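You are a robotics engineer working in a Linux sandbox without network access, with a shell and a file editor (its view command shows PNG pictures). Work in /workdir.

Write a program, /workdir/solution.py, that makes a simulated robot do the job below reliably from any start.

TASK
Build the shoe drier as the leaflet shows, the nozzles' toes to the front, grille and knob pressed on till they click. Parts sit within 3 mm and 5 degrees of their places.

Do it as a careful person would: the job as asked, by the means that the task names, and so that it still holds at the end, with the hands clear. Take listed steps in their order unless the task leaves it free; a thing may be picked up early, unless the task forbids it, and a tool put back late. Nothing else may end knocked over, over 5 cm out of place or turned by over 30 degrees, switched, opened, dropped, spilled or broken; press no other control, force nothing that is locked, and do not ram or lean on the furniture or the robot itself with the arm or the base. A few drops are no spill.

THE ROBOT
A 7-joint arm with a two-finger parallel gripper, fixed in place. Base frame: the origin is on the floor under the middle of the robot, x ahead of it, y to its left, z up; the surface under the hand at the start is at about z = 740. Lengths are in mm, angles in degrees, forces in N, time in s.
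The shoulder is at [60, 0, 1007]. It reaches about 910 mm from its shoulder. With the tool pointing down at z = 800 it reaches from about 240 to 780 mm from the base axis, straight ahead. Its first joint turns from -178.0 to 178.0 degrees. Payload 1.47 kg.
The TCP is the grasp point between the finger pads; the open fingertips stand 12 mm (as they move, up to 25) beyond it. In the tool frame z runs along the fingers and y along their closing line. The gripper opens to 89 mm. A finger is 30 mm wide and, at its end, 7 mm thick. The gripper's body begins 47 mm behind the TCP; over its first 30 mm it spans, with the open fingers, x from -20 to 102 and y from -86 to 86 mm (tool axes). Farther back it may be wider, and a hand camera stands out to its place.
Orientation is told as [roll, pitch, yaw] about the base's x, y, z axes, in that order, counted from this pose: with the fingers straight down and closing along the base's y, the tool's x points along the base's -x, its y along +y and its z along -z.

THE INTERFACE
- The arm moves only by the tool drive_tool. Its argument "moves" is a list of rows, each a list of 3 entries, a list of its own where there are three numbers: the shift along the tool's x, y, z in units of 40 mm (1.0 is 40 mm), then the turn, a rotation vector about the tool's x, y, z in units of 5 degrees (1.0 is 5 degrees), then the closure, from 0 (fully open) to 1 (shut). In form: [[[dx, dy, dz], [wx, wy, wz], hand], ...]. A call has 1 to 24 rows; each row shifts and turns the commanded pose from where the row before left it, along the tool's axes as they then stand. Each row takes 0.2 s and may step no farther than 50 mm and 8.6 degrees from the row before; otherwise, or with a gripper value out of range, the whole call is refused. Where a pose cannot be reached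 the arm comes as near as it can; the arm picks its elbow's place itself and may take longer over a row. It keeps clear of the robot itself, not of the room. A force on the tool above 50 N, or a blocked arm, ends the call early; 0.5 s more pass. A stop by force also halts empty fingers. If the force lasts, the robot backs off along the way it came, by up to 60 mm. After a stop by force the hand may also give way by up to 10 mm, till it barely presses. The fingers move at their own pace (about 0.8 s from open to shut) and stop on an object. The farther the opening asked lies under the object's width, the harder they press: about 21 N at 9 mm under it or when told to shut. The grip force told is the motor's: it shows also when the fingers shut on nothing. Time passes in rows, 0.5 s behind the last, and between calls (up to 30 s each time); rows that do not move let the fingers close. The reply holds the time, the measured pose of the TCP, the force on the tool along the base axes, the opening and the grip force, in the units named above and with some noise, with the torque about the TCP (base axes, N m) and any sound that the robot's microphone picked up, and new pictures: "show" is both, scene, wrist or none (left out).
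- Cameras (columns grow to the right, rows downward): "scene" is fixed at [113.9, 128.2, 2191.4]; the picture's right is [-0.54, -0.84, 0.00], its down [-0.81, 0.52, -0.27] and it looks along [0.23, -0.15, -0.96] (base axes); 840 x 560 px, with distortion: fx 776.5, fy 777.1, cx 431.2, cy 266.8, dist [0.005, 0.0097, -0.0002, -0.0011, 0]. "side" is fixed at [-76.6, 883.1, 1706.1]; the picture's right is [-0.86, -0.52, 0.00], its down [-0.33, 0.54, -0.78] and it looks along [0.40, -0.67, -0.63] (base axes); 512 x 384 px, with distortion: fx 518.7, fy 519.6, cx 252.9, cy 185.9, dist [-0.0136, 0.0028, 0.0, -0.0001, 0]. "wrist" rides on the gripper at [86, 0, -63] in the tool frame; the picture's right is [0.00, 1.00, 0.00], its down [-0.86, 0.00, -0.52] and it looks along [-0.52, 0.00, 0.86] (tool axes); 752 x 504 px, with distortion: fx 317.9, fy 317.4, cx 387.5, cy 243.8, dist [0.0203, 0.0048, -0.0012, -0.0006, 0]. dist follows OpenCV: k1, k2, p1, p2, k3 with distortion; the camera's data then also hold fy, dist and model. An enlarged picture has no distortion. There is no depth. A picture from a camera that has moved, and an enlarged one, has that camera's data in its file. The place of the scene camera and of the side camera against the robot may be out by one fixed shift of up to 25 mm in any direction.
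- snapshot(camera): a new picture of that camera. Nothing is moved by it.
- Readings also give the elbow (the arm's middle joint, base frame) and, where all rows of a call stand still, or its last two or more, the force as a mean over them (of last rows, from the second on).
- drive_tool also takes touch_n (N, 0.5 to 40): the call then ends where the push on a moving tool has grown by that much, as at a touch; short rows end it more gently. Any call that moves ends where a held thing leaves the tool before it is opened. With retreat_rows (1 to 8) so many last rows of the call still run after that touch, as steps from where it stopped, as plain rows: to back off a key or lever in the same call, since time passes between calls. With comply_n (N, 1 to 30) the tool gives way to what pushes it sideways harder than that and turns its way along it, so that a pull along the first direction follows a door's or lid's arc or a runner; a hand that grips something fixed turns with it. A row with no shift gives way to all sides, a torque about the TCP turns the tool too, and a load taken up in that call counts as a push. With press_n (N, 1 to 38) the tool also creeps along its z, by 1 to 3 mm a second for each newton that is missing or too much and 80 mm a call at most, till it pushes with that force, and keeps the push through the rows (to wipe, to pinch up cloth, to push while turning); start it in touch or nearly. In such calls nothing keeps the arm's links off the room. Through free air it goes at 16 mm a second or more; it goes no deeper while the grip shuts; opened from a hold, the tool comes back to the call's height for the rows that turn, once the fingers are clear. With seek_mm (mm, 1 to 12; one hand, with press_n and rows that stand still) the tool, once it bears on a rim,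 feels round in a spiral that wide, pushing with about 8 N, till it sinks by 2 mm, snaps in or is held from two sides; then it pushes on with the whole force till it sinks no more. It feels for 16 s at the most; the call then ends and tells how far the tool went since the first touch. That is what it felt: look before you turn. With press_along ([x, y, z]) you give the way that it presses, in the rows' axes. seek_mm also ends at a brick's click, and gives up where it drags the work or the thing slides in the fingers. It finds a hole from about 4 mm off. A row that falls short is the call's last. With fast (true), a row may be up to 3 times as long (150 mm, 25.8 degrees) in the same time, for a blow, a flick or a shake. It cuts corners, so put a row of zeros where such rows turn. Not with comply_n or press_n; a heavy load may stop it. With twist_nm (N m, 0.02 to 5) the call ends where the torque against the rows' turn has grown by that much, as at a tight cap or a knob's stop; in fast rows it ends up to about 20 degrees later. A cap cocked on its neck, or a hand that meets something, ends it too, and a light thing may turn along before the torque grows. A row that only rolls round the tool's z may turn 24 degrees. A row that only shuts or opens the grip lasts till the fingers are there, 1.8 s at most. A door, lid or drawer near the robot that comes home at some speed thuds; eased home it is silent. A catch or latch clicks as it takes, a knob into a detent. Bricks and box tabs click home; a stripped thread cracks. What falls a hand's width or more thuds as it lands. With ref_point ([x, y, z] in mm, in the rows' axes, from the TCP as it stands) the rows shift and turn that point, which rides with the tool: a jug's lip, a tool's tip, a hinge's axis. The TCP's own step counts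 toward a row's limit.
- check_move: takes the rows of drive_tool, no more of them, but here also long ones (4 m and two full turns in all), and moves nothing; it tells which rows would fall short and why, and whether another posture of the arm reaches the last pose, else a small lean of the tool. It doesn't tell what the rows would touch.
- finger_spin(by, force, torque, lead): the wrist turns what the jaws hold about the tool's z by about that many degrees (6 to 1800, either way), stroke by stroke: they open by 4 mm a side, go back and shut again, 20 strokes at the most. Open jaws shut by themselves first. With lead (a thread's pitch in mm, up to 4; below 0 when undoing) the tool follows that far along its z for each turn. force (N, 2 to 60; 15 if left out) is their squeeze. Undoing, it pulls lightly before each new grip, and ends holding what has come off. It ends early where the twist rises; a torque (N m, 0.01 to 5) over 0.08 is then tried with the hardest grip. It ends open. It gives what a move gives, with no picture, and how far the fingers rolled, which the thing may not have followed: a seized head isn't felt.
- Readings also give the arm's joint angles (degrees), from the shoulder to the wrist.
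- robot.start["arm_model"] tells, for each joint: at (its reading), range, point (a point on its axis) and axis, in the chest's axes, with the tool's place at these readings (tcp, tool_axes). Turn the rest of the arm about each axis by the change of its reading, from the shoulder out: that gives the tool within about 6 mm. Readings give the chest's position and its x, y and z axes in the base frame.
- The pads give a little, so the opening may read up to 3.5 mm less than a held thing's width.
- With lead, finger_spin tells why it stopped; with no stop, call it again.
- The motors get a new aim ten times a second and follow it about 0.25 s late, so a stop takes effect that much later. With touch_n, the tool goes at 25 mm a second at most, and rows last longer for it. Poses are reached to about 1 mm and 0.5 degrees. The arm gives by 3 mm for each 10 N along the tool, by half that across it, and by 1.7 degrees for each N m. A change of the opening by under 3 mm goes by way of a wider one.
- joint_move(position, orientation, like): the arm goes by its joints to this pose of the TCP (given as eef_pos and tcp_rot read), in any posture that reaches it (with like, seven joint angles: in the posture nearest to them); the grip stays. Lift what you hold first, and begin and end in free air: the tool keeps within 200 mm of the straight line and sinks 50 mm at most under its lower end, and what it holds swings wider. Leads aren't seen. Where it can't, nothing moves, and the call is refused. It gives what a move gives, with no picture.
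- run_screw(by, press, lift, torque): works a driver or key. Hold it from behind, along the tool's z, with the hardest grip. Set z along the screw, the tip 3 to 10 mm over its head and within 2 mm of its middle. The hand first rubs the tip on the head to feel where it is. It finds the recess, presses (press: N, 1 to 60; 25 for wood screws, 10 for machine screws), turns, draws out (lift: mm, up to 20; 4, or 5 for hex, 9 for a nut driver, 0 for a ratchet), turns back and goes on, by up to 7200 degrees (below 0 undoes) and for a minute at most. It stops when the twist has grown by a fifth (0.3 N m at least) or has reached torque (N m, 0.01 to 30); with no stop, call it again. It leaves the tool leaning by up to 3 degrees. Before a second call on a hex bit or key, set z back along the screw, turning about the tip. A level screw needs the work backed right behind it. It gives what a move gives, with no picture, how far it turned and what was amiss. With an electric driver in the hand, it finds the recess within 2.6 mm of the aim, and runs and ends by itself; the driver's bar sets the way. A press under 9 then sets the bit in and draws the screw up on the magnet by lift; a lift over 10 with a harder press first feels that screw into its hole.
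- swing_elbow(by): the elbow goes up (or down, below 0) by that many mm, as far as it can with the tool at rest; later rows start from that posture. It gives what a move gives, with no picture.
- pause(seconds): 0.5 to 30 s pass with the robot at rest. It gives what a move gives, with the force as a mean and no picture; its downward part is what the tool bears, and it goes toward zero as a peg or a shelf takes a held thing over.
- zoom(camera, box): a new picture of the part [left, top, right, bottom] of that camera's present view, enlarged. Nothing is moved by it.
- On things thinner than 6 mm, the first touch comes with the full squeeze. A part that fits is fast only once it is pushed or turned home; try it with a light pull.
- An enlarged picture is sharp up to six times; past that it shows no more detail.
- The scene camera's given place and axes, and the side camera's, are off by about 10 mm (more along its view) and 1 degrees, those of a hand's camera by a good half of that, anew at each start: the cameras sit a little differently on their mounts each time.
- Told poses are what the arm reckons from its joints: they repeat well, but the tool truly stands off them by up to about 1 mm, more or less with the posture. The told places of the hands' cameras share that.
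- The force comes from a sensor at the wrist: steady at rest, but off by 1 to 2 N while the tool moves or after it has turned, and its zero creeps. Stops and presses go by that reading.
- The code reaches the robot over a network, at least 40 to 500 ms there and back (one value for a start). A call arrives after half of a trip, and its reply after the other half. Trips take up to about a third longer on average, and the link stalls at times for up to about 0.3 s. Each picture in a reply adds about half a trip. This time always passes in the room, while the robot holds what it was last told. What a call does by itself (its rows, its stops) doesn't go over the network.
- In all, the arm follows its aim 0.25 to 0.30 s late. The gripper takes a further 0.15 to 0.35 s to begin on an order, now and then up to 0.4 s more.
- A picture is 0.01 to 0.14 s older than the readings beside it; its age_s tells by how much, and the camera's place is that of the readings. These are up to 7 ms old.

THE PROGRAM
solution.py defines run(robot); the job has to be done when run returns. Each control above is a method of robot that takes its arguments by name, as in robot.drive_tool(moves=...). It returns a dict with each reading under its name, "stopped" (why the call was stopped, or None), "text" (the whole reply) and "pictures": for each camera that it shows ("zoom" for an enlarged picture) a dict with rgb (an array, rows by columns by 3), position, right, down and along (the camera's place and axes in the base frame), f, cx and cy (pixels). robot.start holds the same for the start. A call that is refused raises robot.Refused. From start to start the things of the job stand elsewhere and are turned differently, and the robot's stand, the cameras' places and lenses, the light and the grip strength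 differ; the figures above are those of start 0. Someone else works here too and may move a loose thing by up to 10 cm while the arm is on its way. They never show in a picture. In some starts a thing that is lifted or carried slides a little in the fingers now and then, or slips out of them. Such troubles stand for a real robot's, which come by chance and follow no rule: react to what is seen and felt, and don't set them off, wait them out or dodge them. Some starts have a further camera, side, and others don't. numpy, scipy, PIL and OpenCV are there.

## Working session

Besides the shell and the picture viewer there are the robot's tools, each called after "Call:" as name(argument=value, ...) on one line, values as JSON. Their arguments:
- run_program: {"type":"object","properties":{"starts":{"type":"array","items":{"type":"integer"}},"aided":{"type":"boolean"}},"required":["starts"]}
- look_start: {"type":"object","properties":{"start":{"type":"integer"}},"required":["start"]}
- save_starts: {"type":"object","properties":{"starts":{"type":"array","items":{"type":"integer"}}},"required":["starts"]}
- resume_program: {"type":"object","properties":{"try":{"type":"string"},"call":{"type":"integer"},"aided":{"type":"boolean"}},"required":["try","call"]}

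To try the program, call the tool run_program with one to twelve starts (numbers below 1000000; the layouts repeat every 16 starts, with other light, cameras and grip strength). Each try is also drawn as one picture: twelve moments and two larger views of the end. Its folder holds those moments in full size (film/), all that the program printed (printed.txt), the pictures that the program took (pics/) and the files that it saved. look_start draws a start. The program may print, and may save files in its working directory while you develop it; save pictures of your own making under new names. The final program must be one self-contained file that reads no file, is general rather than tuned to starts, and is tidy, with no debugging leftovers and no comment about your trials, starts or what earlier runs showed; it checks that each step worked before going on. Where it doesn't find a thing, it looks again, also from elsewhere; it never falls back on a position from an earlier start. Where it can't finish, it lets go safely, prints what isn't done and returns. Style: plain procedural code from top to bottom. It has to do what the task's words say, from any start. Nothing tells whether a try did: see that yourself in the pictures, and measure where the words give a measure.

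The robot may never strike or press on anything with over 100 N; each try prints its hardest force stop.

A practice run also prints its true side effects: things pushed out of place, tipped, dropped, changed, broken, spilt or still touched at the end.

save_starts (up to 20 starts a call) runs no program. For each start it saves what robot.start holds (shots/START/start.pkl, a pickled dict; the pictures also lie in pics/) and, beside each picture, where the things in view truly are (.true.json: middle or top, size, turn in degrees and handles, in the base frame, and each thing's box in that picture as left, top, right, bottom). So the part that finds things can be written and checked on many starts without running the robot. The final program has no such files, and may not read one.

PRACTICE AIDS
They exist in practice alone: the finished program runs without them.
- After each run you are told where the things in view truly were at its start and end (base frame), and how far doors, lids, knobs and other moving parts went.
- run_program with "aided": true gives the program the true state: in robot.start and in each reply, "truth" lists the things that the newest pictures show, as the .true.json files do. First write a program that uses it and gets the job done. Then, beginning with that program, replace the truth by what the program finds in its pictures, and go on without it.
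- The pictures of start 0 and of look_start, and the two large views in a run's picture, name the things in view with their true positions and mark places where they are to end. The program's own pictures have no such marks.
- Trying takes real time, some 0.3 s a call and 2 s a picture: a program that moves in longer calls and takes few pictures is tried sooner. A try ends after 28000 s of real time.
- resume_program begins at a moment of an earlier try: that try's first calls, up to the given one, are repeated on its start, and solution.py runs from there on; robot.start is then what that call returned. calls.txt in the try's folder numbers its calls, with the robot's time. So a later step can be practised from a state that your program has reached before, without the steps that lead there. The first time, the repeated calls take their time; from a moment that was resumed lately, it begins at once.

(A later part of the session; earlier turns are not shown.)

```bash
cd /workdir && sed -n 420,900p solution.py
```

```text
    closure = 1 - cell["width"] / FULL_WIDTH
    changes = [inv(a) @ b for a, b in zip(track, track[1:])]
    rows = [[(c[:3, 3] / 40).tolist(), (spin_of(c) / 5).tolist(), closure] for c in changes]
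    for first in range(0, len(rows), 24):
        if note(cell, cell["robot"].drive_tool(moves=rows[first:first + 24], **options))["stopped"]:
            return False
        if not close(cell["tool"], track[min(first + 24, len(rows))], 6, 4):
            return False
    return True


def stand(cell, rows=1, **options):
    row = [[0, 0, 0], [0, 0, 0], 1 - cell["width"] / FULL_WIDTH]
    return note(cell, cell["robot"].drive_tool(moves=[row] * rows, **options))


def set_width(cell, width):
    cell["width"] = float(np.clip(width, 0, FULL_WIDTH))
    return stand(cell)["width"]


def raised(cell, pose, height):
    """The pose lifted to a height, and drawn in as far as the arm needs to reach it."""
    pose = shift(0, 0, max(height - pose[2, 3], 0)) @ pose
    outward = unit(pose[:3, 3] * (1, 1, 0)) * np.sign(norm(pose[:2, 3]) - 480)
    options = [shift(*(-back * outward)) @ pose for back in range(0, 200, 20)]
    joints, reached = postures(cell, options)
    return options[reached.argmax()], joints[reached.argmax()]


def route(cell, goal):
    """The lowest way to the goal that passes well over everything: its first pose and its postures; or None."""
    outline = skin(finger_solids(cell["width"]) + body_solids(), 14)
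    if cell["held"]:
        outline = np.vstack([outline, apply(cell["grip"], skin(SHAPES[cell["held"]["kind"]], 10))])
    solids, start = obstacles(cell), cell["tool"]
    room = distance(solids, swept([start, goal], outline), 30).min(1)
    for level in range(105, 420, 25):
        ends = []
        for pose in (start, goal):
            hang = pose[2, 3] - apply(pose, outline)[:, 2].min()
            ends.append(raised(cell, pose, cell["base"][2, 3] + level + hang))
        (up, first), (over, last) = ends
        joints = np.linspace(first, last, 25)
        arc = arm_at(cell, joints)[2]
        legs = [[between(a, b, share) for share in np.linspace(0, 1, 9)]
                for a, b in ((start, up), (goal, over))]
        if (all(distance(solids, swept(leg, outline), 30).min() > min(gap - 2, 6)
                for leg, gap in zip(legs, room))
                and distance(solids, swept(arc, outline), 30).min() > 18
                and distance(solids, arm_balls(cell, joints), 80).min() > 60):
            return up, first, last
    return None


def swing_arm(cell, joints):
    """Go to a posture by the joints; if the robot declines that, by rows along the same path."""
    arc = arm_at(cell, np.linspace(cell["reply"]["joint angles"], joints, 12))[2]
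    angles = Rotation.from_matrix((arc[-1] @ POINTING_DOWN)[:3, :3]).as_euler("xyz", degrees=True)
    try:
        return not note(cell, cell["robot"].joint_move(
            position=arc[-1, :3, 3].tolist(), orientation=angles.tolist(), like=joints.tolist()))["stopped"]
    except cell["robot"].Refused:
        return drive(cell, arc[1:])


def travel(cell, goal):
    """Go up, over and down to the goal. True if the tool got there."""
    way = route(cell, goal)
    if way is None:
        return False
    up, first, last = way
    # Short stages keep the arm on the path that was checked.
    stages = np.linspace(first, last, int(np.abs(last - first)[:6].max() / 55) + 2)[1:]
    if not (drive(cell, [up]) and all(swing_arm(cell, joints) for joints in stages)):
        return False
    return drive(cell, [goal]) or not cell["reply"]["stopped"] and drive(cell, [goal], step=10)


# ---------------------------------------------------------------- pictures

BINS = 12

# Ranges of hue, saturation and brightness.
COLOURS = {
    "knob": ((-15, 10), (0.35, 1), (0.08, 2)),
    "cartridge": ((100, 170), (0.22, 1), (0.04, 2)),
    "riser": ((34, 55), (0.55, 1), (0.08, 2)),
    "collar": ((208, 235), (0.3, 1), (0.08, 2)),
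    "filter": ((5, 27), (0.1, 1), (0.25, 2)),
    "air tube": ((0, 360), (0, 0.22), (0.05, 0.78)),
    "grille": ((0, 360), (0, 0.3), (0, 0.3)),
    "nozzle": ((0, 360), (0, 0.3), (0, 0.3)),
    "leaflet": ((0, 360), (0, 0.18), (0.4, 2)),
}


def project(view, points):
    """Pixels of points; those behind the camera fall far outside the picture."""
    q = local(view, points)
    return view["centre"] + view["f"] * q[..., :2] / np.maximum(q[..., 2:], 1)


def in_picture(view, pixels, border=3):
    return ((pixels >= border) & (pixels < np.array(view["image"].shape[1::-1]) - 1 - border)).all(-1)


def pixel_index(view, pixels):
    rows, columns = view["image"].shape[:2]
    return (np.clip(pixels[..., 1] + 0.5, 0, rows - 1).astype(int),
            np.clip(pixels[..., 0] + 0.5, 0, columns - 1).astype(int))


def take_view(cell, point=None, radius=None):
    """A picture from the hand: all that it sees, or enlarged round a point."""
    lens = cell["robot"].start["pictures"]["wrist"]
    size = np.array(lens["rgb"].shape[1::-1])
    middle, half = size / 2, size / 2
    if point is not None:
        q = apply(inv(cell["tool"] @ CAMERA), point)
        half = size * np.clip(lens["f"] * radius / max(q[2], 1) / size[1], 0.1, 0.5)
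        middle = np.clip([lens["cx"], lens["cy"]] + lens["f"] * q[:2] / max(q[2], 1), half, size - half)
    box = np.round([*(middle - half), *(middle + half)]).astype(int).tolist()
    picture = cell["robot"].zoom(camera="wrist", box=box)["pictures"]["zoom"]
    view = as_view(cell, picture, cell["reply"]["width"])
    # The tool's readings are kept in step with the places told for its camera.
    tool = view["told"] @ inv(CAMERA)
    cell["bias"] += 0.2 * (tool - cell["tool"])[:3, 3]
    cell["tool"] = tool
    return view


def colour_masks(image):
    """For each kind of thing, the pixels that have its colour."""
    hsv, masks = cv2.cvtColor(image / 255, cv2.COLOR_RGB2HSV), {}
    for kind, ranges in COLOURS.items():
        low, high = np.float32(ranges).T
        above = hsv - low
        above[..., 0] %= 360
        masks[kind] = cv2.inRange(above, np.zeros(3), np.float64(high - low)) > 0
    return masks


def as_view(cell, picture, width):
    """A picture made ready for fitting: its camera, its edges, its colours and what the hand hides."""
    told = shift(*picture["position"])
    told[:3, :3] = Rotation.from_matrix(
        np.transpose([picture["right"], picture["down"], picture["along"]])).as_matrix()
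    image = cv2.GaussianBlur(np.float32(picture["rgb"] / cell["white"]), (0, 0), 0.8)
    slopes = np.array([cv2.Sobel(image, -1, *order) / 8 for order in ((1, 0), (0, 1))])
    slopes = np.take_along_axis(slopes, norm(slopes, axis=0).argmax(-1)[None, ..., None], -1)[..., 0]
    # The least slope that counts as an edge grows with the grain and the brightness.
    faint = 2.5 * np.percentile(norm(slopes, axis=0), 35) + 0.008 * image.max(-1) + 0.15
    across, down = np.clip(100 * slopes / faint, -20000, 20000).astype(np.int16)
    edge = cv2.Canny(across, down, 100, 180, L2gradient=True) > 0
    facing = np.arctan2(slopes[1], slopes[0]) / np.pi * BINS
    # For each direction, the distance to the nearest edge that faces it, in quarter pixels.
    gaps = []
    for i in range(BINS):
        alike = edge & (np.abs((facing - i + BINS / 2) % BINS - BINS / 2) < 1.3)
        gaps.append(np.minimum(4 * cv2.distanceTransform(np.uint8(~alike), cv2.DIST_L2, 3), 255))
    pose = told @ cell["mount"]
    return {"told": told, "pose": pose, "f": picture["f"],
            "centre": np.array([picture["cx"], picture["cy"]]) - 0.5,
            "image": image, "faint": faint, "gaps": np.uint8(gaps), "colours": colour_masks(image),
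            "fingers": placed(told @ inv(CAMERA), finger_solids(width)) + placed(pose, HOOD)}


def viewpoint(cell, target, eye):
    """A tool pose that puts the camera at or near the eye, looking at the target; or None."""
    easy = 430 * unit(target * (1, 1, 0)) + (0, 0, max(eye[2], cell["base"][2, 3] + 380))
    outline = skin(finger_solids(FULL_WIDTH) + body_solids(), 20)
    solids = obstacles(cell)
    for share in np.linspace(0, 1, 6):
        at = eye + share * (easy - eye)
        poses = [shift(*at) @ swing(-UP, target - at) @ turn("z", roll) @ POINTING_DOWN @ inv(CAMERA)
                 for roll in range(0, 360, 15)]
        joints, reached = postures(cell, poses)
        reached &= distance(solids, swept(poses, outline), 50).min(1) > 40
        reached &= distance(solids, arm_balls(cell, joints), 100).min(1) > 80
        effort = norm(spin_of(inv(cell["tool"]) @ poses), axis=1) + 0.6 * np.abs(joints[:, 6])
        if reached.any():
            return poses[np.where(reached, effort, np.inf).argmin()]
    return None


def look(cell, target, eye, radius=None):
    """Go and look at the target. Gives a list: the view, if the camera got there."""
    pose = viewpoint(cell, target, eye)
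    if pose is None or not travel(cell, pose):
        return []
    return [take_view(cell, target if radius else None, radius)]


# ---------------------------------------------------------------- fitting shapes to pictures

SKINS = {kind: np.vstack([skin(solids, 9), (0, 0, 0)]) for kind, solids in SHAPES.items()}
HEIGHTS = {kind: points[:, 2].max() for kind, points in SKINS.items()}


def middle_of(kind, pose):
    return apply(pose, (0, 0, HEIGHTS[kind] / 2))


def nudged(pose, pivot, change):
    """The pose after a shift and a turn (six numbers) in the pivot's frame."""
    return pivot @ shift(*change[:3]) @ spin(change[3:]) @ inv(pivot) @ pose


def pixel_rates(view, points, pivot):
    """How the points' pixels move with each of the six numbers of a nudge."""
    axes = pivot[:3, :3].T[:, None]
    moves = np.concatenate([np.broadcast_to(axes, (3, len(points), 3)),
                            np.radians(np.cross(axes, points - pivot[:3, 3]))])
    return (project(view, points + 0.01 * moves) - project(view, points)) / 0.01


def in_sight(edges, view, solids):
    """The edge points that the solids don't hide, with their pixels and normals."""
    pixels = project(view, edges)
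    keep = in_picture(view, pixels[:, 0]) & ~hidden(solids, edges[:, 0], view["pose"][:3, 3])
    normals = unit(pixels[keep, 1] - pixels[keep, 0]) @ [[0, 1], [-1, 0]]
    return edges[keep, 0], pixels[keep, 0], normals


def visible_edges(kind, pose, view, others=()):
    """The edge points of a part that the view should show, with their pixels and normals."""
    solids, eye = placed(pose, SHAPES[kind]), view["pose"][:3, 3]
    # Fine marks run together from afar or at a glancing angle.
    face = pose @ (HEAD if kind == "nozzle" else shift(0, 0, HEIGHTS[kind]))
    blurred = (kind in ("filter", "cartridge") and pixels_per_mm(view, pose[:3, 3]) < 1.4
               or kind != "base" and 70 < angle_between(eye - face[:3, 3], face[:3, 2]) < 110)
    edges = [apply(pose, np.concatenate(MARKS[kind]))] if kind in MARKS and not blurred else []
    for body in solids if kind != "base" else []:
        # Edges hardly show where two solids of a part meet, nor where a shoulder is seen against the part.
        own, rest = edges_of(body, eye), [other for other in solids if other is not body]
        clear = distance(rest, own[:, 0], 4) > 2.6
        if body is solids[0] and rest:
            behind = placed(pose, PLUG + [cylinder(15.25, 14, 39)] * (kind == "nozzle"))
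            clear &= ~hidden(behind, own[:, 0], 2 * own[:, 0] - eye) | (local(body, own[:, 0])[:, 2] > 0)
        edges.append(own[clear])
    return in_sight(np.concatenate(edges), view, [*solids, *others])


def in_the_way(kind, pose, view, others):
    """The fingers and other solids that come near the line of sight to a part."""
    sight = np.linspace(middle_of(kind, pose), view["pose"][:3, 3], 30)
    size = norm(np.ptp(SKINS[kind], axis=0)) / 2 + 10
    return [body for body in view["fingers"] + list(others) if distance([body], sight, size).min() < size]


def edge_gaps(view, pixels, normals):
    """Distance in pixels to the nearest edge that runs the same way."""
    facing = np.round(heading(normals) / 180 * BINS).astype(int) % BINS
    return view["gaps"][(facing, *pixel_index(view, pixels))] / np.float32(4)


def edge_offsets(view, pixels, normals, reach):
    """How far along each normal the likeliest edge lies, and how clear it is (0: there is none)."""
    steps = np.arange(-np.ceil(reach) - 1, np.ceil(reach) + 1.1, 0.5)
    profile = 0
    for aside in (-1.2, 0, 1.2):
        at = pixels + aside * normals @ [[0, 1], [-1, 0]]
        at = np.float32(at[:, None] + steps[:, None] * normals[:, None])
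        profile += cv2.remap(view["image"], at, None, cv2.INTER_CUBIC, borderMode=cv2.BORDER_REPLICATE) / 3
    slope = np.abs(profile[:, 2:] - profile[:, :-2]).max(-1) / view["faint"][pixel_index(view, pixels)][:, None]
    before, peak, after, steps = slope[:, :-2], slope[:, 1:-1], slope[:, 2:], steps[2:-2]
    clear = ((peak >= before) & (peak > after) & (peak > 1)) * peak / (peak + 5)
    best = np.arange(len(pixels)), (clear * np.exp(-(steps / reach) ** 2)).argmax(1)
    fine = 0.25 * (before - after)[best] / np.minimum((before - 2 * peak + after)[best], -1e-6)
    return np.where(clear[best] > 0, steps[best[1]] + fine, 0), clear[best]


def pixels_per_mm(view, point):
    return view["f"] / max(local(view, point)[2], 1)


def search(kind, pose, views, spread, axes=np.eye(4), others=()):
    """The pose, within about `spread` along and about the axes, whose edges lie best on the pictures'."""
    spread, draws = np.array(spread, float), np.random.default_rng(0)
    blockers = [in_the_way(kind, pose, view, others) for view in views]
    for scale in (1, 0.7, 0.45, 0.3, 0.18, 0.1):
        pivot = moved_to(axes, middle_of(kind, pose))
        changes = draws.normal(size=(400, 6)) * spread * scale * draws.uniform(0.2, 1, (400, 1))
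        changes[0] = 0
        scores = np.zeros(len(changes))
        for view, solids in zip(views, blockers):
            points, pixels, normals = visible_edges(kind, pose, view, solids)
            gaps = edge_gaps(view, pixels + np.tensordot(changes, pixel_rates(view, points, pivot), 1), normals)
            slack = max(0.4 * spread[:3].max() * scale * pixels_per_mm(view, pivot[:3, 3]), 1)
            scores += (1 / (1 + (gaps / slack) ** 2)).sum(1)
        pose = nudged(pose, pivot, changes[scores.argmax()])
    return pose


def refine(kind, pose, views, spread, axes=np.eye(4), others=(), reaches=(3, 2, 1.5)):
    """Settle the pose on the nearest edges, to a fraction of a pixel."""
    blockers = [in_the_way(kind, pose, view, others) for view in views]
    stiffness, total = 1 / np.maximum(spread, 1e-4) ** 2, np.zeros(6)
    for reach in reaches:
        pivot = moved_to(axes, middle_of(kind, pose))
        rows = [np.zeros((0, 8))]
        for view, solids in zip(views, blockers):
            points, pixels, normals = visible_edges(kind, pose, view, solids)
            if len(points):
                rates = (pixel_rates(view, points, pivot) * normals).sum(-1).T
                rows.append(np.column_stack([rates, *edge_offsets(view, pixels, normals, reach)]))
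        rows = np.concatenate(rows)
        rates, offsets, change = rows[:, :6], rows[:, 6], np.zeros(6)
        for _ in range(6):
            weighed = rates.T * rows[:, 7] / (1 + (3 * (offsets - rates @ change) / reach) ** 2) ** 1.5
            change = np.linalg.solve(weighed @ rates + np.diag(stiffness), weighed @ offsets - stiffness * total)
        pose, total = nudged(pose, pivot, change), total + change
    return pose


def edge_match(kind, pose, views, others=()):
    """The share of the expected edge points that the views do show, and how many were expected."""
    hits = [np.zeros(0)]
    for view in views:
        _, pixels, normals = visible_edges(kind, pose, view, in_the_way(kind, pose, view, others))
        slack = max(1.2, 0.7 * pixels_per_mm(view, middle_of(kind, pose)))
        hits.append(edge_gaps(view, pixels, normals) <= slack)
    hits = np.concatenate(hits)
    return hits.sum() / max(len(hits), 1), len(hits)


# ---------------------------------------------------------------- the base and the camera's mount

# The rough height of the mat on the table, and that of the spigots' tops over the base's foot.
MAT_LEVEL, SPIGOT_TOPS = 750, 71


def spot_base(view, level):
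    """The pose of the base, which stands at about that level, from its six dark openings; or None."""
    xs = np.arange(-600, 600, 3)
    plane = grid(xs + view["pose"][0, 3], xs + view["pose"][1, 3], [level + SPIGOT_TOPS])[:, :, 0]
    flat = cv2.remap(view["image"].min(-1), np.float32(project(view, plane)), None, cv2.INTER_LINEAR)
    ring = np.abs(norm(grid(range(-7, 8), range(-7, 8)), axis=-1) - 6.5) < 0.5
    around, inside = cv2.erode(flat, np.uint8(ring)), cv2.blur(flat, (3, 3))
    holes = cv2.blur(cv2.dilate(np.maximum(around - inside, 0) / (around + 30), np.ones((4, 4))), (3, 3))
    best = 0, None
    for yaw in range(0, 360, 2):
        offsets = np.round(apply(turn("z", yaw), [(*at, 0) for at in SPIGOTS + SOCKETS])[:, :2] / 3)
        score = sum(np.roll(holes, -cells.astype(int), (0, 1)) for cells in offsets)
        if score.max() > best[0]:
            best = score.max(), shift(*plane.reshape(-1, 3)[score.argmax()] - SPIGOT_TOPS * UP) @ turn("z", yaw)
    return base_in(view, best[1], (5, 5, 12, 0, 0, 2)) if best[0] > 0.8 else None


def base_in(view, pose, spread):
    """The base's exact pose near a rough one, or None if the view doesn't bear it out."""
    for scale in (1, 0.3):
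        pose = search("base", pose, [view], np.multiply(spread, scale))
    pose = refine("base", pose, [view], (5, 5, 5, 1, 1, 2), reaches=(4, 3, 2, 1.5))
    share, count = edge_match("base", pose, [view])
    return pose if share > 0.7 and count > 110 else None


def find_base(cell):
    """Look down from over the bench, in one direction after another, till the base shows."""
    facing = heading(cell["tool"][:3, 3])
    for aside in (0, -35, 35, -70, 70):
        angle = float(wrapped(facing + aside))
        pose = turn("z", angle) @ shift(450, 0, 1130) @ turn("z", 180) @ POINTING_DOWN @ turn("y", 25)
        swing_arm(cell, postures(cell, [pose])[0][0])
        base = spot_base(take_view(cell), MAT_LEVEL)
        if base is not None:
            cell["base"] = shift(*base[:3, 3]) @ turn("z", heading(base[:3, 0]))
            return True
    return False


def calibrate(cell):
    """Find the camera's true mount, the colour of the light and the base's exact pose together."""
    target, sightings = apply(cell["base"], (0, 0, 60)), []
    facing = heading(target) + 180
    for yaw, tilt, away in ((0, 31, 330), (60, 5, 300), (120, -5, 310),
                            (0, -5, 270), (-60, 25, 350), (-120, -5, 310)):
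        camera = turn("z", facing + yaw) @ POINTING_DOWN @ turn("y", tilt) @ CAMERA
        pose = moved_to(camera, target - away * camera[:3, 2]) @ inv(CAMERA)
        if travel(cell, raised(cell, pose, 0)[0]):
            view = take_view(cell, target, 150)
            seen = spot_base(view, cell["base"][2, 3])
            if seen is not None:
                sightings.append((view, seen))
    if len(sightings) < 4:
        return False
    marks = np.concatenate(MARKS["base"])[::6, 0]

    def unpack(values):
        return shift(*values[:3]) @ spin(values[3:6]), cell["base"] @ shift(*values[6:9]) @ turn("z", values[9])

    def misses(values):
        mount, base = unpack(values)
        return np.ravel([project(dict(view, pose=view["told"] @ mount), apply(base, marks))
                         - project(view, apply(seen, marks)) for view, seen in sightings])

    result = least_squares(misses, np.zeros(10), loss="soft_l1", f_scale=0.5)
    if np.median(np.abs(result.fun)) > 0.8:
        return False
    cell["mount"], cell["base"] = unpack(result.x)
    lid = grid(np.linspace(-8, 8, 3), np.linspace(-120, 120, 25), [45]).reshape(-1, 3)
    shades = np.concatenate([view["image"][pixel_index(view, project(view, apply(seen, lid)))]
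                             for view, seen in sightings]) * cell["white"]
    shades = shades[shades.max(1) <= max(235, np.percentile(shades.max(1), 15))]
    cell["white"] = np.median(shades / shades.mean(1, keepdims=True), axis=0)
    return True


def bench_views(cell, aside, height):
    """Views of the whole bench, each taken that far aside from what it shows."""
    stops = [(-150, y) for y in (-420, -210, 0, 210, 420)] + [(50, y) for y in (380, 210, 0, -210, -420)]
    return [view for x, y in stops
            for view in look(cell, *apply(cell["base"], [(0.7 * x, y, 0), (x, y + aside, height)]))]


def views_round(cell, point, spread, height, radius=None):
    """Views of a point from three sides."""
    eyes = [point + apply(turn("z", heading(point) + angle), (spread, 0, height)) for angle in (180, 70, -70)]
    return [view for eye in eyes for view in look(cell, point, eye, radius)]


# ---------------------------------------------------------------- finding the loose parts

KIT = {"knob": 1, "cartridge": 2, "riser": 2, "collar": 4, "filter": 1, "air tube": 4, "grille": 1, "nozzle": 4}

# The least turn about its z after which a part looks the same; the others are round.
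PERIODS = {"filter": 180, "grille": 180, "nozzle": 360}
TWO_ENDED = ("collar", "air tube")


def ranked(pairs):
    """Pairs of a score and a pose, the best first."""
    return sorted(pairs, key=lambda pair: -pair[0])


def coloured(kind, view, pixels):
    return view["colours"][kind][pixel_index(view, pixels)]


def colour_match(kind, pose, views, others=()):
    """The share of a part at this pose that has the right colour in the views."""
    points, hits = apply(pose, SKINS[kind]), [np.zeros(0)]
    for view in views:
        pixels = project(view, points)
        keep = in_picture(view, pixels) & ~hidden(in_the_way(kind, pose, view, others), points, view["pose"][:3, 3])
        hits.append(coloured(kind, view, pixels[keep]))
    hits = np.concatenate(hits)
    return hits.sum() / max(len(hits), 1)


def likeness(kind, pose, views, others=()):
    """How well the views bear out a part at this pose, from 0 to 1."""
    share, count = edge_match(kind, pose, views, others)
    # Colour is no guide in a single view, nor for an upright grille, which shows what is under it.
    if len(views) > 1 and not (kind == "grille" and pose[2, 2] > 0.9):
        share *= min(colour_match(kind, pose, views, others) / 0.55, 1)
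    return share * min(count / 30, 1)


def tilts_of(kind, stance):
    """Turns that bring a part into a stance: standing, lying, or leaning on something at any angle."""
    if stance == "standing":
        return [np.eye(4)]
    if stance == "leaning":
        return [turn("zx", (side, slope)) for slope in range(25, 90 if kind in TWO_ENDED else 180, 25)
                for side in np.arange(0, PERIODS.get(kind, 1), 28 / np.sin(np.radians(slope)))]
    if kind == "nozzle":
        # It rests on either side, rolled a little by the weight of its toe, or on its ribs.
        return [swing(np.array(up), UP) for up in ((0.18, -1, -0.04), (0.18, 1, -0.04), (0.4, 0, -0.92))]
    return ([turn("x", 90)] + [turn("y", 90)] * (kind in PERIODS)
            + [turn("x", 180)] * (kind not in (*TWO_ENDED, "cartridge")))


def attitudes(kind, stance, step):
    """Poses of a part in a stance, with its middle over the origin and its lowest point level with it."""
    poses = []
    for tilt in tilts_of(kind, stance):
        pose = tilt @ shift(0, 0, -HEIGHTS[kind] / 2)
        pose = shift(0, 0, -apply(pose, SKINS[kind])[:, 2].min()) @ pose
```

```bash
cd /workdir && sed -n 900,1320p solution.py
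```

```text
        pose = shift(0, 0, -apply(pose, SKINS[kind])[:, 2].min()) @ pose
        period = PERIODS.get(kind, 1) if abs(tilt[2, 2]) > 0.99 else 360
        if kind in TWO_ENDED and stance == "lying":
            period = 180
        poses += [turn("z", yaw) @ pose for yaw in range(0, period, step)]
    return poses


def on_ground(cell, spots):
    """The points of the table, the mat or the base's lid at these places on the bench."""
    points = apply(cell["base"], np.insert(spots, 2, -10, axis=-1))
    for frame, body in ((cell["base"], MAT), (cell["base"], SHAPES["base"][0])):
        body, = placed(frame, [body])
        over = (np.abs(local(body, points)) < body["half"])[..., :2].all(-1)
        points[over, 2] = body["pose"][2, 3] + body["half"][2]
    return points


def best_views(views, point, others, count):
    """The nearest views in which the space round the point is in sight."""
    probes = point + np.array([[0, 0, 20], [25, 0, 20], [-25, 0, 20], [0, 25, 20], [0, -25, 20], [0, 0, 70]])
    costs = []
    for view in views:
        eye = view["pose"][:3, 3]
        seen = in_picture(view, project(view, probes)) & ~hidden(view["fingers"] + others, probes, eye)
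        costs.append(norm(eye - point) + 600 * (1 - seen.mean()) if seen.mean() > 0.4 else np.inf)
    return [views[i] for i in np.argsort(costs)[:count] if np.isfinite(costs[i])]


def tiles_in(cell, views):
    """The bench in squares: for each, points on the ground and the views that show it best."""
    tiles, square = [], grid(*[np.arange(-22, 23, 4)] * 2).reshape(-1, 2)
    for spot in grid(range(-235, 250, 48), range(-552, 553, 48)).reshape(-1, 2):
        points = on_ground(cell, spot + square)
        seen = best_views(views, points.mean(0), placed(cell["base"], SHAPES["base"][:1]), 3)
        if len(seen) > 1:
            tiles.append((points, seen))
    return tiles


def guesses(kind, poses, tiles, count):
    """The likeliest few of the poses, each at its best place, for every tile that shows the part's colour."""
    found = []
    for points, views in tiles:
        middle, scored = points.mean(0), []
        for pose in poses:
            sample = points[:, None] + apply(pose, SKINS[kind][::len(SKINS[kind]) // 16])
            tint = np.mean([coloured(kind, view, project(view, sample)) for view in views], (0, 2))
            if tint.max() < 0.2:
                break
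            places, scores = points[tint > 0.4], []
            if len(places):
                for view in views:
                    edges, _, normals = visible_edges(kind, shift(*middle) @ pose, view)
                    gaps = edge_gaps(view, project(view, places[:, None] - middle + edges), normals)
                    scores.append(1 / (1 + (gaps / (2.5 * pixels_per_mm(view, middle))) ** 2))
                scores = np.hstack(scores + [np.zeros((len(places), 5))]).mean(1)
                scores *= np.minimum(tint[tint > 0.4] + 0.3, 1)
                scored.append((scores.max(), shift(*places[scores.argmax()]) @ pose))
        found += ranked(scored)[:count]
    return [pose for score, pose in ranked(found) if score > 0.4]


def fitted(kind, pose, views, others, reach=3):
    """The best fit near a resting pose, with its likeness: level, or leaning if that is clearly better."""
    best = -1, pose
    for lean in (0, 14, 10, 5):
        spread = reach, reach, 0.3 * lean, lean, lean, 8
        fit = refine(kind, search(kind, best[1], views, spread, others=others), views, spread, others=others)
        score = likeness(kind, fit, views, others) - 0.06 * (lean > 0) - 0.06 * (fit[2, 2] < -0.5)
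        if score > best[0]:
            best = score, fit
        if best[0] > 0.8:
            break
    return best


def overlaps(cell, kind, pose):
    """Whether a part at this pose would share its room with something known."""
    filled = [dict(body, bore=0) for part in cell["parts"] for body in placed(part["pose"], SHAPES[part["kind"]])]
    points = apply(pose, SKINS[kind])
    behind = placed(cell["base"] @ cell["leaflet"], [block((0, 305), (-205, 205), (-200, 0))])
    return ((distance(filled, points, 5) < 1) | (distance(obstacles(cell) + behind, points, 5) < -4)).mean() > 0.12


def missing(cell, kind):
    return KIT[kind] - sum(part["kind"] == kind for part in cell["parts"])


def empty_seats(cell):
    return sorted(set(range(len(SEATS))) - {part["place"] for part in cell["parts"]})


def seat_pose(cell, place):
    return cell["base"] @ SEATS[place]["pose"]


def find_in_seat(cell, views):
    """Add a part that was lost from sight at the next seat, if it is in there after all."""
    for place in empty_seats(cell)[:1]:
        kind, goal = SEATS[place]["kind"], seat_pose(cell, place)
        near, others = best_views(views, middle_of(kind, goal), [], 4), obstacles(cell)
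        if missing(cell, kind) and len(near) > 1:
            score, pose = ranked(fitted(kind, goal @ turn("z", yaw), near, others, 2)
                                 for yaw in range(0, PERIODS.get(kind, 1), 20))[0]
            if score > 0.55 and pose[2, 3] > goal[2, 3] - 3:
                cell["parts"].append({"kind": kind, "pose": pose, "place": None})


def stray_tiles(cell, kind, views):
    """The few places that show the part's colour where no known part accounts for it, as tiles with depth."""
    points = on_ground(cell, grid(range(-260, 270, 6), range(-580, 581, 6)).reshape(-1, 2))
    points = np.concatenate([points + height * UP for height in (12, 26, 40)])
    points = points[distance(obstacles(cell), points, 6) > 5]
    seen, tinted = np.zeros((2, len(points)))
    for view in views:
        known = np.zeros(view["image"].shape[:2], np.uint8)
        outlines = [apply(part["pose"], SKINS[part["kind"]]) for part in cell["parts"]]
        for outline in outlines + [skin([body], 30) for body in view["fingers"]]:
            if local(view, outline)[:, 2].min() > 5:
                cv2.fillConvexPoly(known, cv2.convexHull(np.int32(project(view, outline))), 1)
        pixels = project(view, points)
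        free = in_picture(view, pixels) & (cv2.dilate(known, np.ones((5, 5)))[pixel_index(view, pixels)] == 0)
        free &= ~hidden(placed(cell["base"], SHAPES["base"][:1]), points, view["pose"][:3, 3])
        seen += free
        tinted += free & coloured(kind, view, pixels)
    points, tiles = points[(tinted > 1) & (tinted > 0.7 * seen)], []
    while len(points) > 5 and len(tiles) < 4:
        blob = points[max(KDTree(points).query_ball_point(points, 35), key=len)].mean(0)
        points = points[norm(points - blob, axis=1) > 45]
        square = on_ground(cell, apply(inv(cell["base"]), blob)[:2] + grid(*[range(-20, 21, 5)] * 2).reshape(-1, 2))
        tiles.append((np.concatenate([square + height * UP for height in (0, 8, 16, 24)]),
                      best_views(views, square.mean(0), obstacles(cell), 3)))
    return [tile for tile in tiles if len(tile[1]) > 1]


def find_parts(cell, views, least=0.5):
    """Add the parts that are not known yet, as far as the views show them with at least that likeness."""
    tiles, fits = tiles_in(cell, views), {kind: [] for kind in KIT}
    for stance, enough in (("standing", 0.68), ("lying", 0.6), ("leaning", least)):
        for kind in KIT:
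            if not missing(cell, kind):
                continue
            others, tried = obstacles(cell), []
            if stance == "leaning":
                starts = guesses(kind, attitudes(kind, stance, 24), stray_tiles(cell, kind, views), 4)
            else:
                starts = guesses(kind, attitudes(kind, stance, 15), tiles, 1)
            for pose in starts:
                middle = middle_of(kind, pose)
                if stance == "leaning" or (len(tried) < missing(cell, kind) + 4 and not overlaps(cell, kind, pose)
                                           and all(norm(middle - other) > 12 for other in tried)):
                    tried.append(middle)
                    fits[kind].append(fitted(kind, pose, best_views(views, middle, [], 4), others))
            for score, pose in ranked(fits[kind]):
                if score > enough and missing(cell, kind) and not overlaps(cell, kind, pose):
                    cell["parts"].append({"kind": kind, "pose": pose, "place": None})


def find_leaflet(cell, views):
    """Fit the leaflet behind the mat: pale just inside its outline and not just outside."""
    inside = ([(8, y, 0) for y in range(-200, 201, 40)]
              + [(x, y, 0) for x in range(10, 100, 20) for y in (-205, 205)])
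    outside = np.array(inside) + [(-12, 0, 0) if x == 8 else (0, 10 * np.sign(y), 0) for x, y, _ in inside]
    poses = np.array([shift(x, y, -10) @ lean for lean in [turn("yz", (-58, yaw)) for yaw in range(-8, 9)]
                      for x in range(135, 190, 4) for y in range(-160, 161, 4)])
    points, scores = swept(cell["base"] @ poses, np.vstack([inside, outside])), 0
    for view in views:
        pixels = project(view, points)
        scores += (coloured("leaflet", view, pixels) & in_picture(view, pixels)) @ np.repeat([1, -1], len(inside))
    cell["leaflet"] = poses[scores.argmax()]


# ---------------------------------------------------------------- choosing grasps

MARGIN = 12     # the fingers open this much wider than the part
LIFT = 60       # length of the straight way to and from a grasp
CELL, EXTENT = 2, np.array([[-420, -760], [520, 760]])

# How high over a part's foot the fingers' lowest corner may be, the better one first.
FINGER_HEIGHTS = {"filter": (7.5, 4), "grille": (6, 10), "cartridge": (19, 26), "knob": (3.5, 2.5),
                  "collar": (3, 5.5), "air tube": (55, 40), "riser": (36, 22), "nozzle": (20, 25)}

# A fallen part can be held from end to end; a nozzle also across its neck, from heel to toe or by the toe alone.
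# For each such hold: its frame, its width, the step between its yaws and its flaw.
SIDE_HOLDS = {kind: [(turn("z", side) @ shift(0, 0, height / 2) @ turn("y", 90), round(height), 180, 4)
                     for side in range(0, 360 if kind in PERIODS else 1, 90)] for kind, height in HEIGHTS.items()}
SIDE_HOLDS["nozzle"] = ([(shift(0, 0, 11) @ turn("x", 180), 36, 30, 1), (HEAD @ shift(0, 0, -2), 75, 180, 3)]
                        + [(frame @ turn("zx", (90, side)), width, 180, 4) for side in (-90, 90)
                           for frame, width in ((shift(-6, 0, 31.5), 63), (HEAD @ shift(22, 0, 0), 25))])


def pinch(width, pitch, beyond):
    """A tool pose with the origin between the pads, whose corners go no more than `beyond` past it along x."""
    short = max(12 * np.sin(np.radians(abs(pitch))) + 15.5 * np.cos(np.radians(pitch)) - beyond, 0)
    return (POINTING_DOWN @ shift(-np.sign(pitch) * short, 0, 0) @ turn("y", pitch)
            @ shift(0, 0, 12 - fingertip(width)))


def upright_holds(kind, pitch):
    """The ways to hold a part from its top or its foot: tool pose, width, family and flaw of each."""
    period, sizes, holds = PERIODS.get(kind, 15), np.ptp(skin(SHAPES[kind], 1), axis=0).round(), []
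    yaws = range(0, 360, period // 2 if kind in PERIODS else period)
    for yaw, rank, over in itertools.product(yaws, (0, 1), (False, True)):
        width, depth = sizes[:2] if yaw % 180 else sizes[1::-1]
        height = (FINGER_HEIGHTS[kind][rank] + 12 * np.cos(np.radians(pitch))
                  + 15.5 * np.sin(np.radians(abs(pitch))))
        frame = shift(0, 0, HEIGHTS[kind] - height if over else height) @ turn("zx", (yaw, 180 * over))
        family = yaw % period, pitch, rank, over and kind not in TWO_ENDED
        if kind != "nozzle":
            # With a steep pitch the fingers stay short of the part's far side, on which it may be lying.
            beyond = min(depth / 2 - 2.7, 10 if sizes[2] > 40 else 30) if abs(pitch) > 30 else 30
            holds.append((frame @ pinch(width, pitch, beyond), width, family, rank + (width > depth)))
        elif not over:
            # The pads bear on both neck and head, best with the camera at the heel, where it sees the plug.
            holds.append((shift(-9, 0, 0) @ frame @ pinch(36, pitch, 30), 36, family, rank + 2 * (yaw != 0)))
    return holds


def fallen_holds(kind, pitch):
    """Further ways to hold a part that has fallen over, as far as they keep the fingers out of it."""
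    holds = [(frame @ turn("z", yaw) @ pinch(width, pitch, 8.5), width, (yaw, pitch, 2 + rank, False), flaw)
             for rank, (frame, width, step, flaw) in enumerate(SIDE_HOLDS[kind]) for yaw in range(90, 450, step)]
    points = skin(SHAPES[kind], 4)
    return [hold for hold in holds if distance(placed(hold[0], finger_solids(hold[1])), points, 1).min() > -2.5]


def grasps_of(kind):
    """Tool poses in a part's frame. Those of one family hold the part alike."""
    pitches = [0] + [side * pitch for pitch in (12, 24, 35, 45, 55, 70, 90) for side in (-1, 1)]
    holds = [hold for pitch in pitches for hold in upright_holds(kind, pitch) + fallen_holds(kind, pitch)]
    poses, widths, families, flaws = map(np.array, zip(*holds))
    return {"poses": poses, "widths": widths, "flaws": flaws + np.abs(families[:, 1]) / 45,
            "families": np.unique(families, axis=0, return_inverse=True)[1].ravel()}


GRASPS = {kind: grasps_of(kind) for kind in KIT}


def squared(kind, pose):
    """The pose of a round part, turned about its axis till its y is level."""
    if kind in PERIODS:
        return pose
    return pose @ turn("z", heading(pose[2, :3] + 0.03 * pose[0, :3]))


def backed(tools, length):
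    """Tool poses drawn back upward, along the pads."""
    tools = np.array(tools)
    tools[..., :3, 3] += length * unit(UP - tools[..., 2:3, 1] * tools[..., :3, 1])
    return tools


def skyline(cell, but):
    """Maps of the height of all that is on the bench, widened by 4, 6, 10 and 16 mm."""
    floor = grid(*[range(low, high, CELL) for low, high in EXTENT.T], [-20])[:, :, 0]
    heights = np.full(floor.shape[:2], -10, np.float32)
    for body in placed(inv(cell["base"]), obstacles(cell, but)):
        middle, extent = body["pose"][:2, 3] - EXTENT[0], np.abs(body["pose"][:2, :3]) @ body["half"]
        window = tuple(slice(max(int(low / CELL), 0), max(int(high / CELL) + 2, 0))
                       for low, high in zip(middle - extent, middle + extent))
        first, last = crossing(body, floor[window], floor[window] + 1000 * UP)
        heights[window] = np.maximum(heights[window], np.where(last > first, 1000 * last - 20, -10))
    return [cv2.dilate(heights, cv2.getStructuringElement(cv2.MORPH_ELLIPSE, (size, size)))
            for size in (5, 7, 11, 17)]


def headroom(cell, maps, points):
    """How high the points are over each of the maps."""
    points = apply(inv(cell["base"]), points)
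    cells = np.clip((points[..., :2] - EXTENT[0]) / CELL + 0.5, 0, np.array(maps[0].shape) - 1).astype(int)
    return np.array([points[..., 2] - heights[cells[..., 0], cells[..., 1]] for heights in maps])


def efforts(cell, maps, tools, widths):
    """What each tool pose costs in lean, twist and closeness to things; infinite where it won't do."""
    lean = np.degrees(np.arccos(np.clip(-tools[:, 2, 2], -1, 1)))
    cost = np.full(len(tools), np.inf)
    for width in set(widths):
        index = np.flatnonzero((widths == width) & (lean < 60) & (np.abs(tools[:, 2, 1]) < 0.5))
        if not len(index):
            continue
        joints, free = postures(cell, tools[index])
        free &= postures(cell, backed(tools[index], LIFT))[1]
        free &= distance(obstacles(cell), arm_balls(cell, joints), 70).min(1) > 60
        shut, wide = finger_solids(width), finger_solids(min(width + MARGIN, FULL_WIDTH))
        tips, rest = skin(shut[::5] + wide[::5], 5), skin(wide[1:5] + wide[6:] + body_solids(), 9)
        closeness = np.zeros(len(index))
        for points, clearance, least in ((tips, 1.2, 0), (rest, 5, 1)):
            points = np.hstack([swept(backed(tools[index], back), points) for back in (0, LIFT / 2)])
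            hits = headroom(cell, maps[least:], points).min(-1) < clearance
            free &= ~hits[0]
            closeness += hits.sum(0)
        strain = (joints[:, 6] / 110) ** 2 + (joints[:, 4] / 60) ** 2 + (lean[index] / 35) ** 2
        cost[index] = np.where(free, strain + 0.7 * closeness, np.inf)
    return cost


def grasp_efforts(cell, maps, kind, pose):
    grasps = GRASPS[kind]
    return efforts(cell, maps, squared(kind, pose) @ grasps["poses"], grasps["widths"]) + grasps["flaws"] / 2


def transfer(kind, here, there):
    """For each grasp, the cost of taking a part with it at one pose and leaving it at another."""
    families = GRASPS[kind]["families"]
    least = np.full(families.max() + 1, np.inf)
    np.minimum.at(least, families, there)
    return here + least[families]


def free_spots(cell, part):
    """A few roomy places on the mat, within easy reach."""
    points = apply(cell["base"], grid(range(-160, 61, 10), range(-360, 361, 10), [10]).reshape(-1, 3))
    things = [body for body in obstacles(cell, [part]) if body["pose"][2, 3] > cell["base"][2, 3]]
    room = distance(things, points, 110)
    merit, spots = np.where(room > 45, room - 0.15 * np.abs(norm(points[:, :2], axis=1) - 560), -np.inf), []
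    while len(spots) < 3 and np.isfinite(merit.max()):
        spots.append(points[merit.argmax()] - 10 * UP)
        merit[norm(points - spots[-1], axis=1) < 120] = -np.inf
    return spots


def way_stations(cell, part, stance):
    """Poses in which the part can be set down for a while."""
    kind, others = part["kind"], obstacles(cell, [part])
    poses = [shift(*spot) @ turn("z", heading(spot)) @ pose
             for spot in free_spots(cell, part) for pose in attitudes(kind, stance, 45)]
    return [pose for pose in poses if distance(others, apply(pose, SKINS[kind]) + 12 * UP, 15).min() > 10]


def misgivings(cell, tools):
    """An extra cost for grasps like those that have failed."""
    return sum(2 * close(tool, tools, 25, 35) for tool in cell["failed"])


def plan(cell, part, goal, stops):
    """The first move of the best way to the goal by so many stops at most: a grasp, and the stop if any."""
    kind, maps = part["kind"], skyline(cell, [part])
    grasps = GRASPS[kind]
    here = grasp_efforts(cell, maps, kind, part["pose"])
    here += misgivings(cell, squared(kind, part["pose"]) @ grasps["poses"])
    poses = [goal]
    if stops and np.isfinite(here.min()):
        poses += way_stations(cell, part, "standing") + (way_stations(cell, part, "lying") if stops > 1 else [])
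    there = [grasp_efforts(cell, maps, kind, pose) for pose in poses]
    to_go = [0] + [np.inf] * (len(poses) - 1)
    for _ in range(stops):
        onward = np.min([cost + rest for cost, rest in zip(there, to_go)], axis=0)
        to_go = [0] + [transfer(kind, cost, onward).min() + 3 for cost in there[1:]]
    costs = np.array([transfer(kind, here, cost) + rest for cost, rest in zip(there, to_go)])
    stop, best = np.unravel_index(costs.argmin(), costs.shape)
    return {"cost": costs.min(), "part": part, "grasp": grasps["poses"][best], "width": grasps["widths"][best],
            "stations": [poses[stop]] if stop else []}


def pinches(cell, maps, frame, points):
    """A few ways to pinch the points with the tool turned like the frame: tool pose, width and flaw of each."""
    points, sides = apply(inv(frame), points), np.full((2, 64, 64), -99, np.float32)
    for side, sign in zip(sides, (1, -1)):
        np.maximum.at(side, tuple(np.int32(points[:, ::2].T / 2 + 32.5)), np.float32(sign * points[:, 1]))
    # For each place of the fingertips: where the two pads would touch, and the most that lies right between them.
    x, z = np.mgrid[-64:64:2, -64:64:2]
    left, right, thickness = [np.maximum.accumulate(cv2.dilate(side, np.ones((15, 1))), axis=1)
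                              for side in (*sides, sides.sum(0))]
    slant = np.maximum(*[cv2.morphologyEx(side, cv2.MORPH_GRADIENT, np.ones((3, 3))) for side in (left, right)])
    skew = left + right - thickness
    firm = (thickness > 12) & (thickness < 86) & (slant < 2) & (skew < 1) & (z < points[:, 2].min() + 45)
    tips, widths = np.stack([x, (left - right) / 2, z], -1)[firm], (left + right)[firm].astype(float).round()
    flaws = (slant + skew + (np.abs(x) + np.abs(z - 10)) / 30)[firm]
    outer = np.outer(np.minimum(widths + MARGIN, FULL_WIDTH) / 2, (0, 1, 0))
    corners = np.array([tips + side * outer + (edge, side * out, -back) for edge in (-15, 0, 15) for side in (-1, 1)
                        for out, back in ((-MARGIN / 2, 0), (7, 0), (12, 17), (19, 38), (34, 50))])
    order = np.argsort(flaws)
    order = order[headroom(cell, maps[:1], apply(frame, corners))[0].min(0)[order] > 1.2]
    return [(frame @ shift(*tips[i] - fingertip(widths[i]) * UP), widths[i], flaws[i])
            for i in order[::len(order) // 3 + 1]]


def extraction(cell, part):
    """A move that takes a part by any pinch that fits, and leaves it where there is more room."""
    kind, maps, holds = part["kind"], skyline(cell, [part]), []
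    pose = squared(kind, part["pose"])
    points, facing = apply(pose, skin(SHAPES[kind], 1.2)), heading(pose[:3, 0 if abs(pose[2, 2]) > 0.9 else 2])
    for yaw, roll, pitch in itertools.product(range(0, 360, 10), range(-24, 25, 12), range(-40, 41, 20)):
        frame = turn("z", facing + yaw) @ POINTING_DOWN @ turn("XY", (roll, pitch))
        holds += pinches(cell, maps, moved_to(frame, middle_of(kind, pose)), points)
    if not holds:
        return {"cost": np.inf}
    tools, widths, flaws = map(np.array, zip(*holds))
    costs = efforts(cell, maps, tools, widths) + flaws + misgivings(cell, tools)
    best = costs.argmin()
    return {"cost": costs[best], "part": part, "grasp": inv(pose) @ tools[best], "width": widths[best],
            "stations": way_stations(cell, part, "standing") + way_stations(cell, part, "lying")}


def best_plan(cell, parts, goal):
    """The next move that brings one of the parts toward the goal, or makes room for that; or None."""
    for stops in (0, 1, 3):
        plans = [way for way in (plan(cell, part, goal, stops) for part in parts) if np.isfinite(way["cost"])]
        if plans:
            # A tube that lies needs the arm low, so it goes before the drier has grown.
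            return min(plans, key=lambda way: (way["part"]["kind"] != "air tube" or way["part"]["pose"][2, 2] > 0.5,
                                               way["cost"]))
    near = [(-norm(other["pose"][:3, 3] - part["pose"][:3, 3]), other)
            for part in parts for other in cell["parts"] if other["place"] is None]
    ways = (extraction(cell, other) for nearness, other in ranked(near) if nearness > -140)
    return next((way for way in ways if np.isfinite(way["cost"])), None)


# ---------------------------------------------------------------- keeping track of the parts

def forget(cell, part):
    cell["parts"] = [other for other in cell["parts"] if other is not part]


def all_known(cell):
    return not any(missing(cell, kind) for kind in KIT)


def review(cell, views):
```

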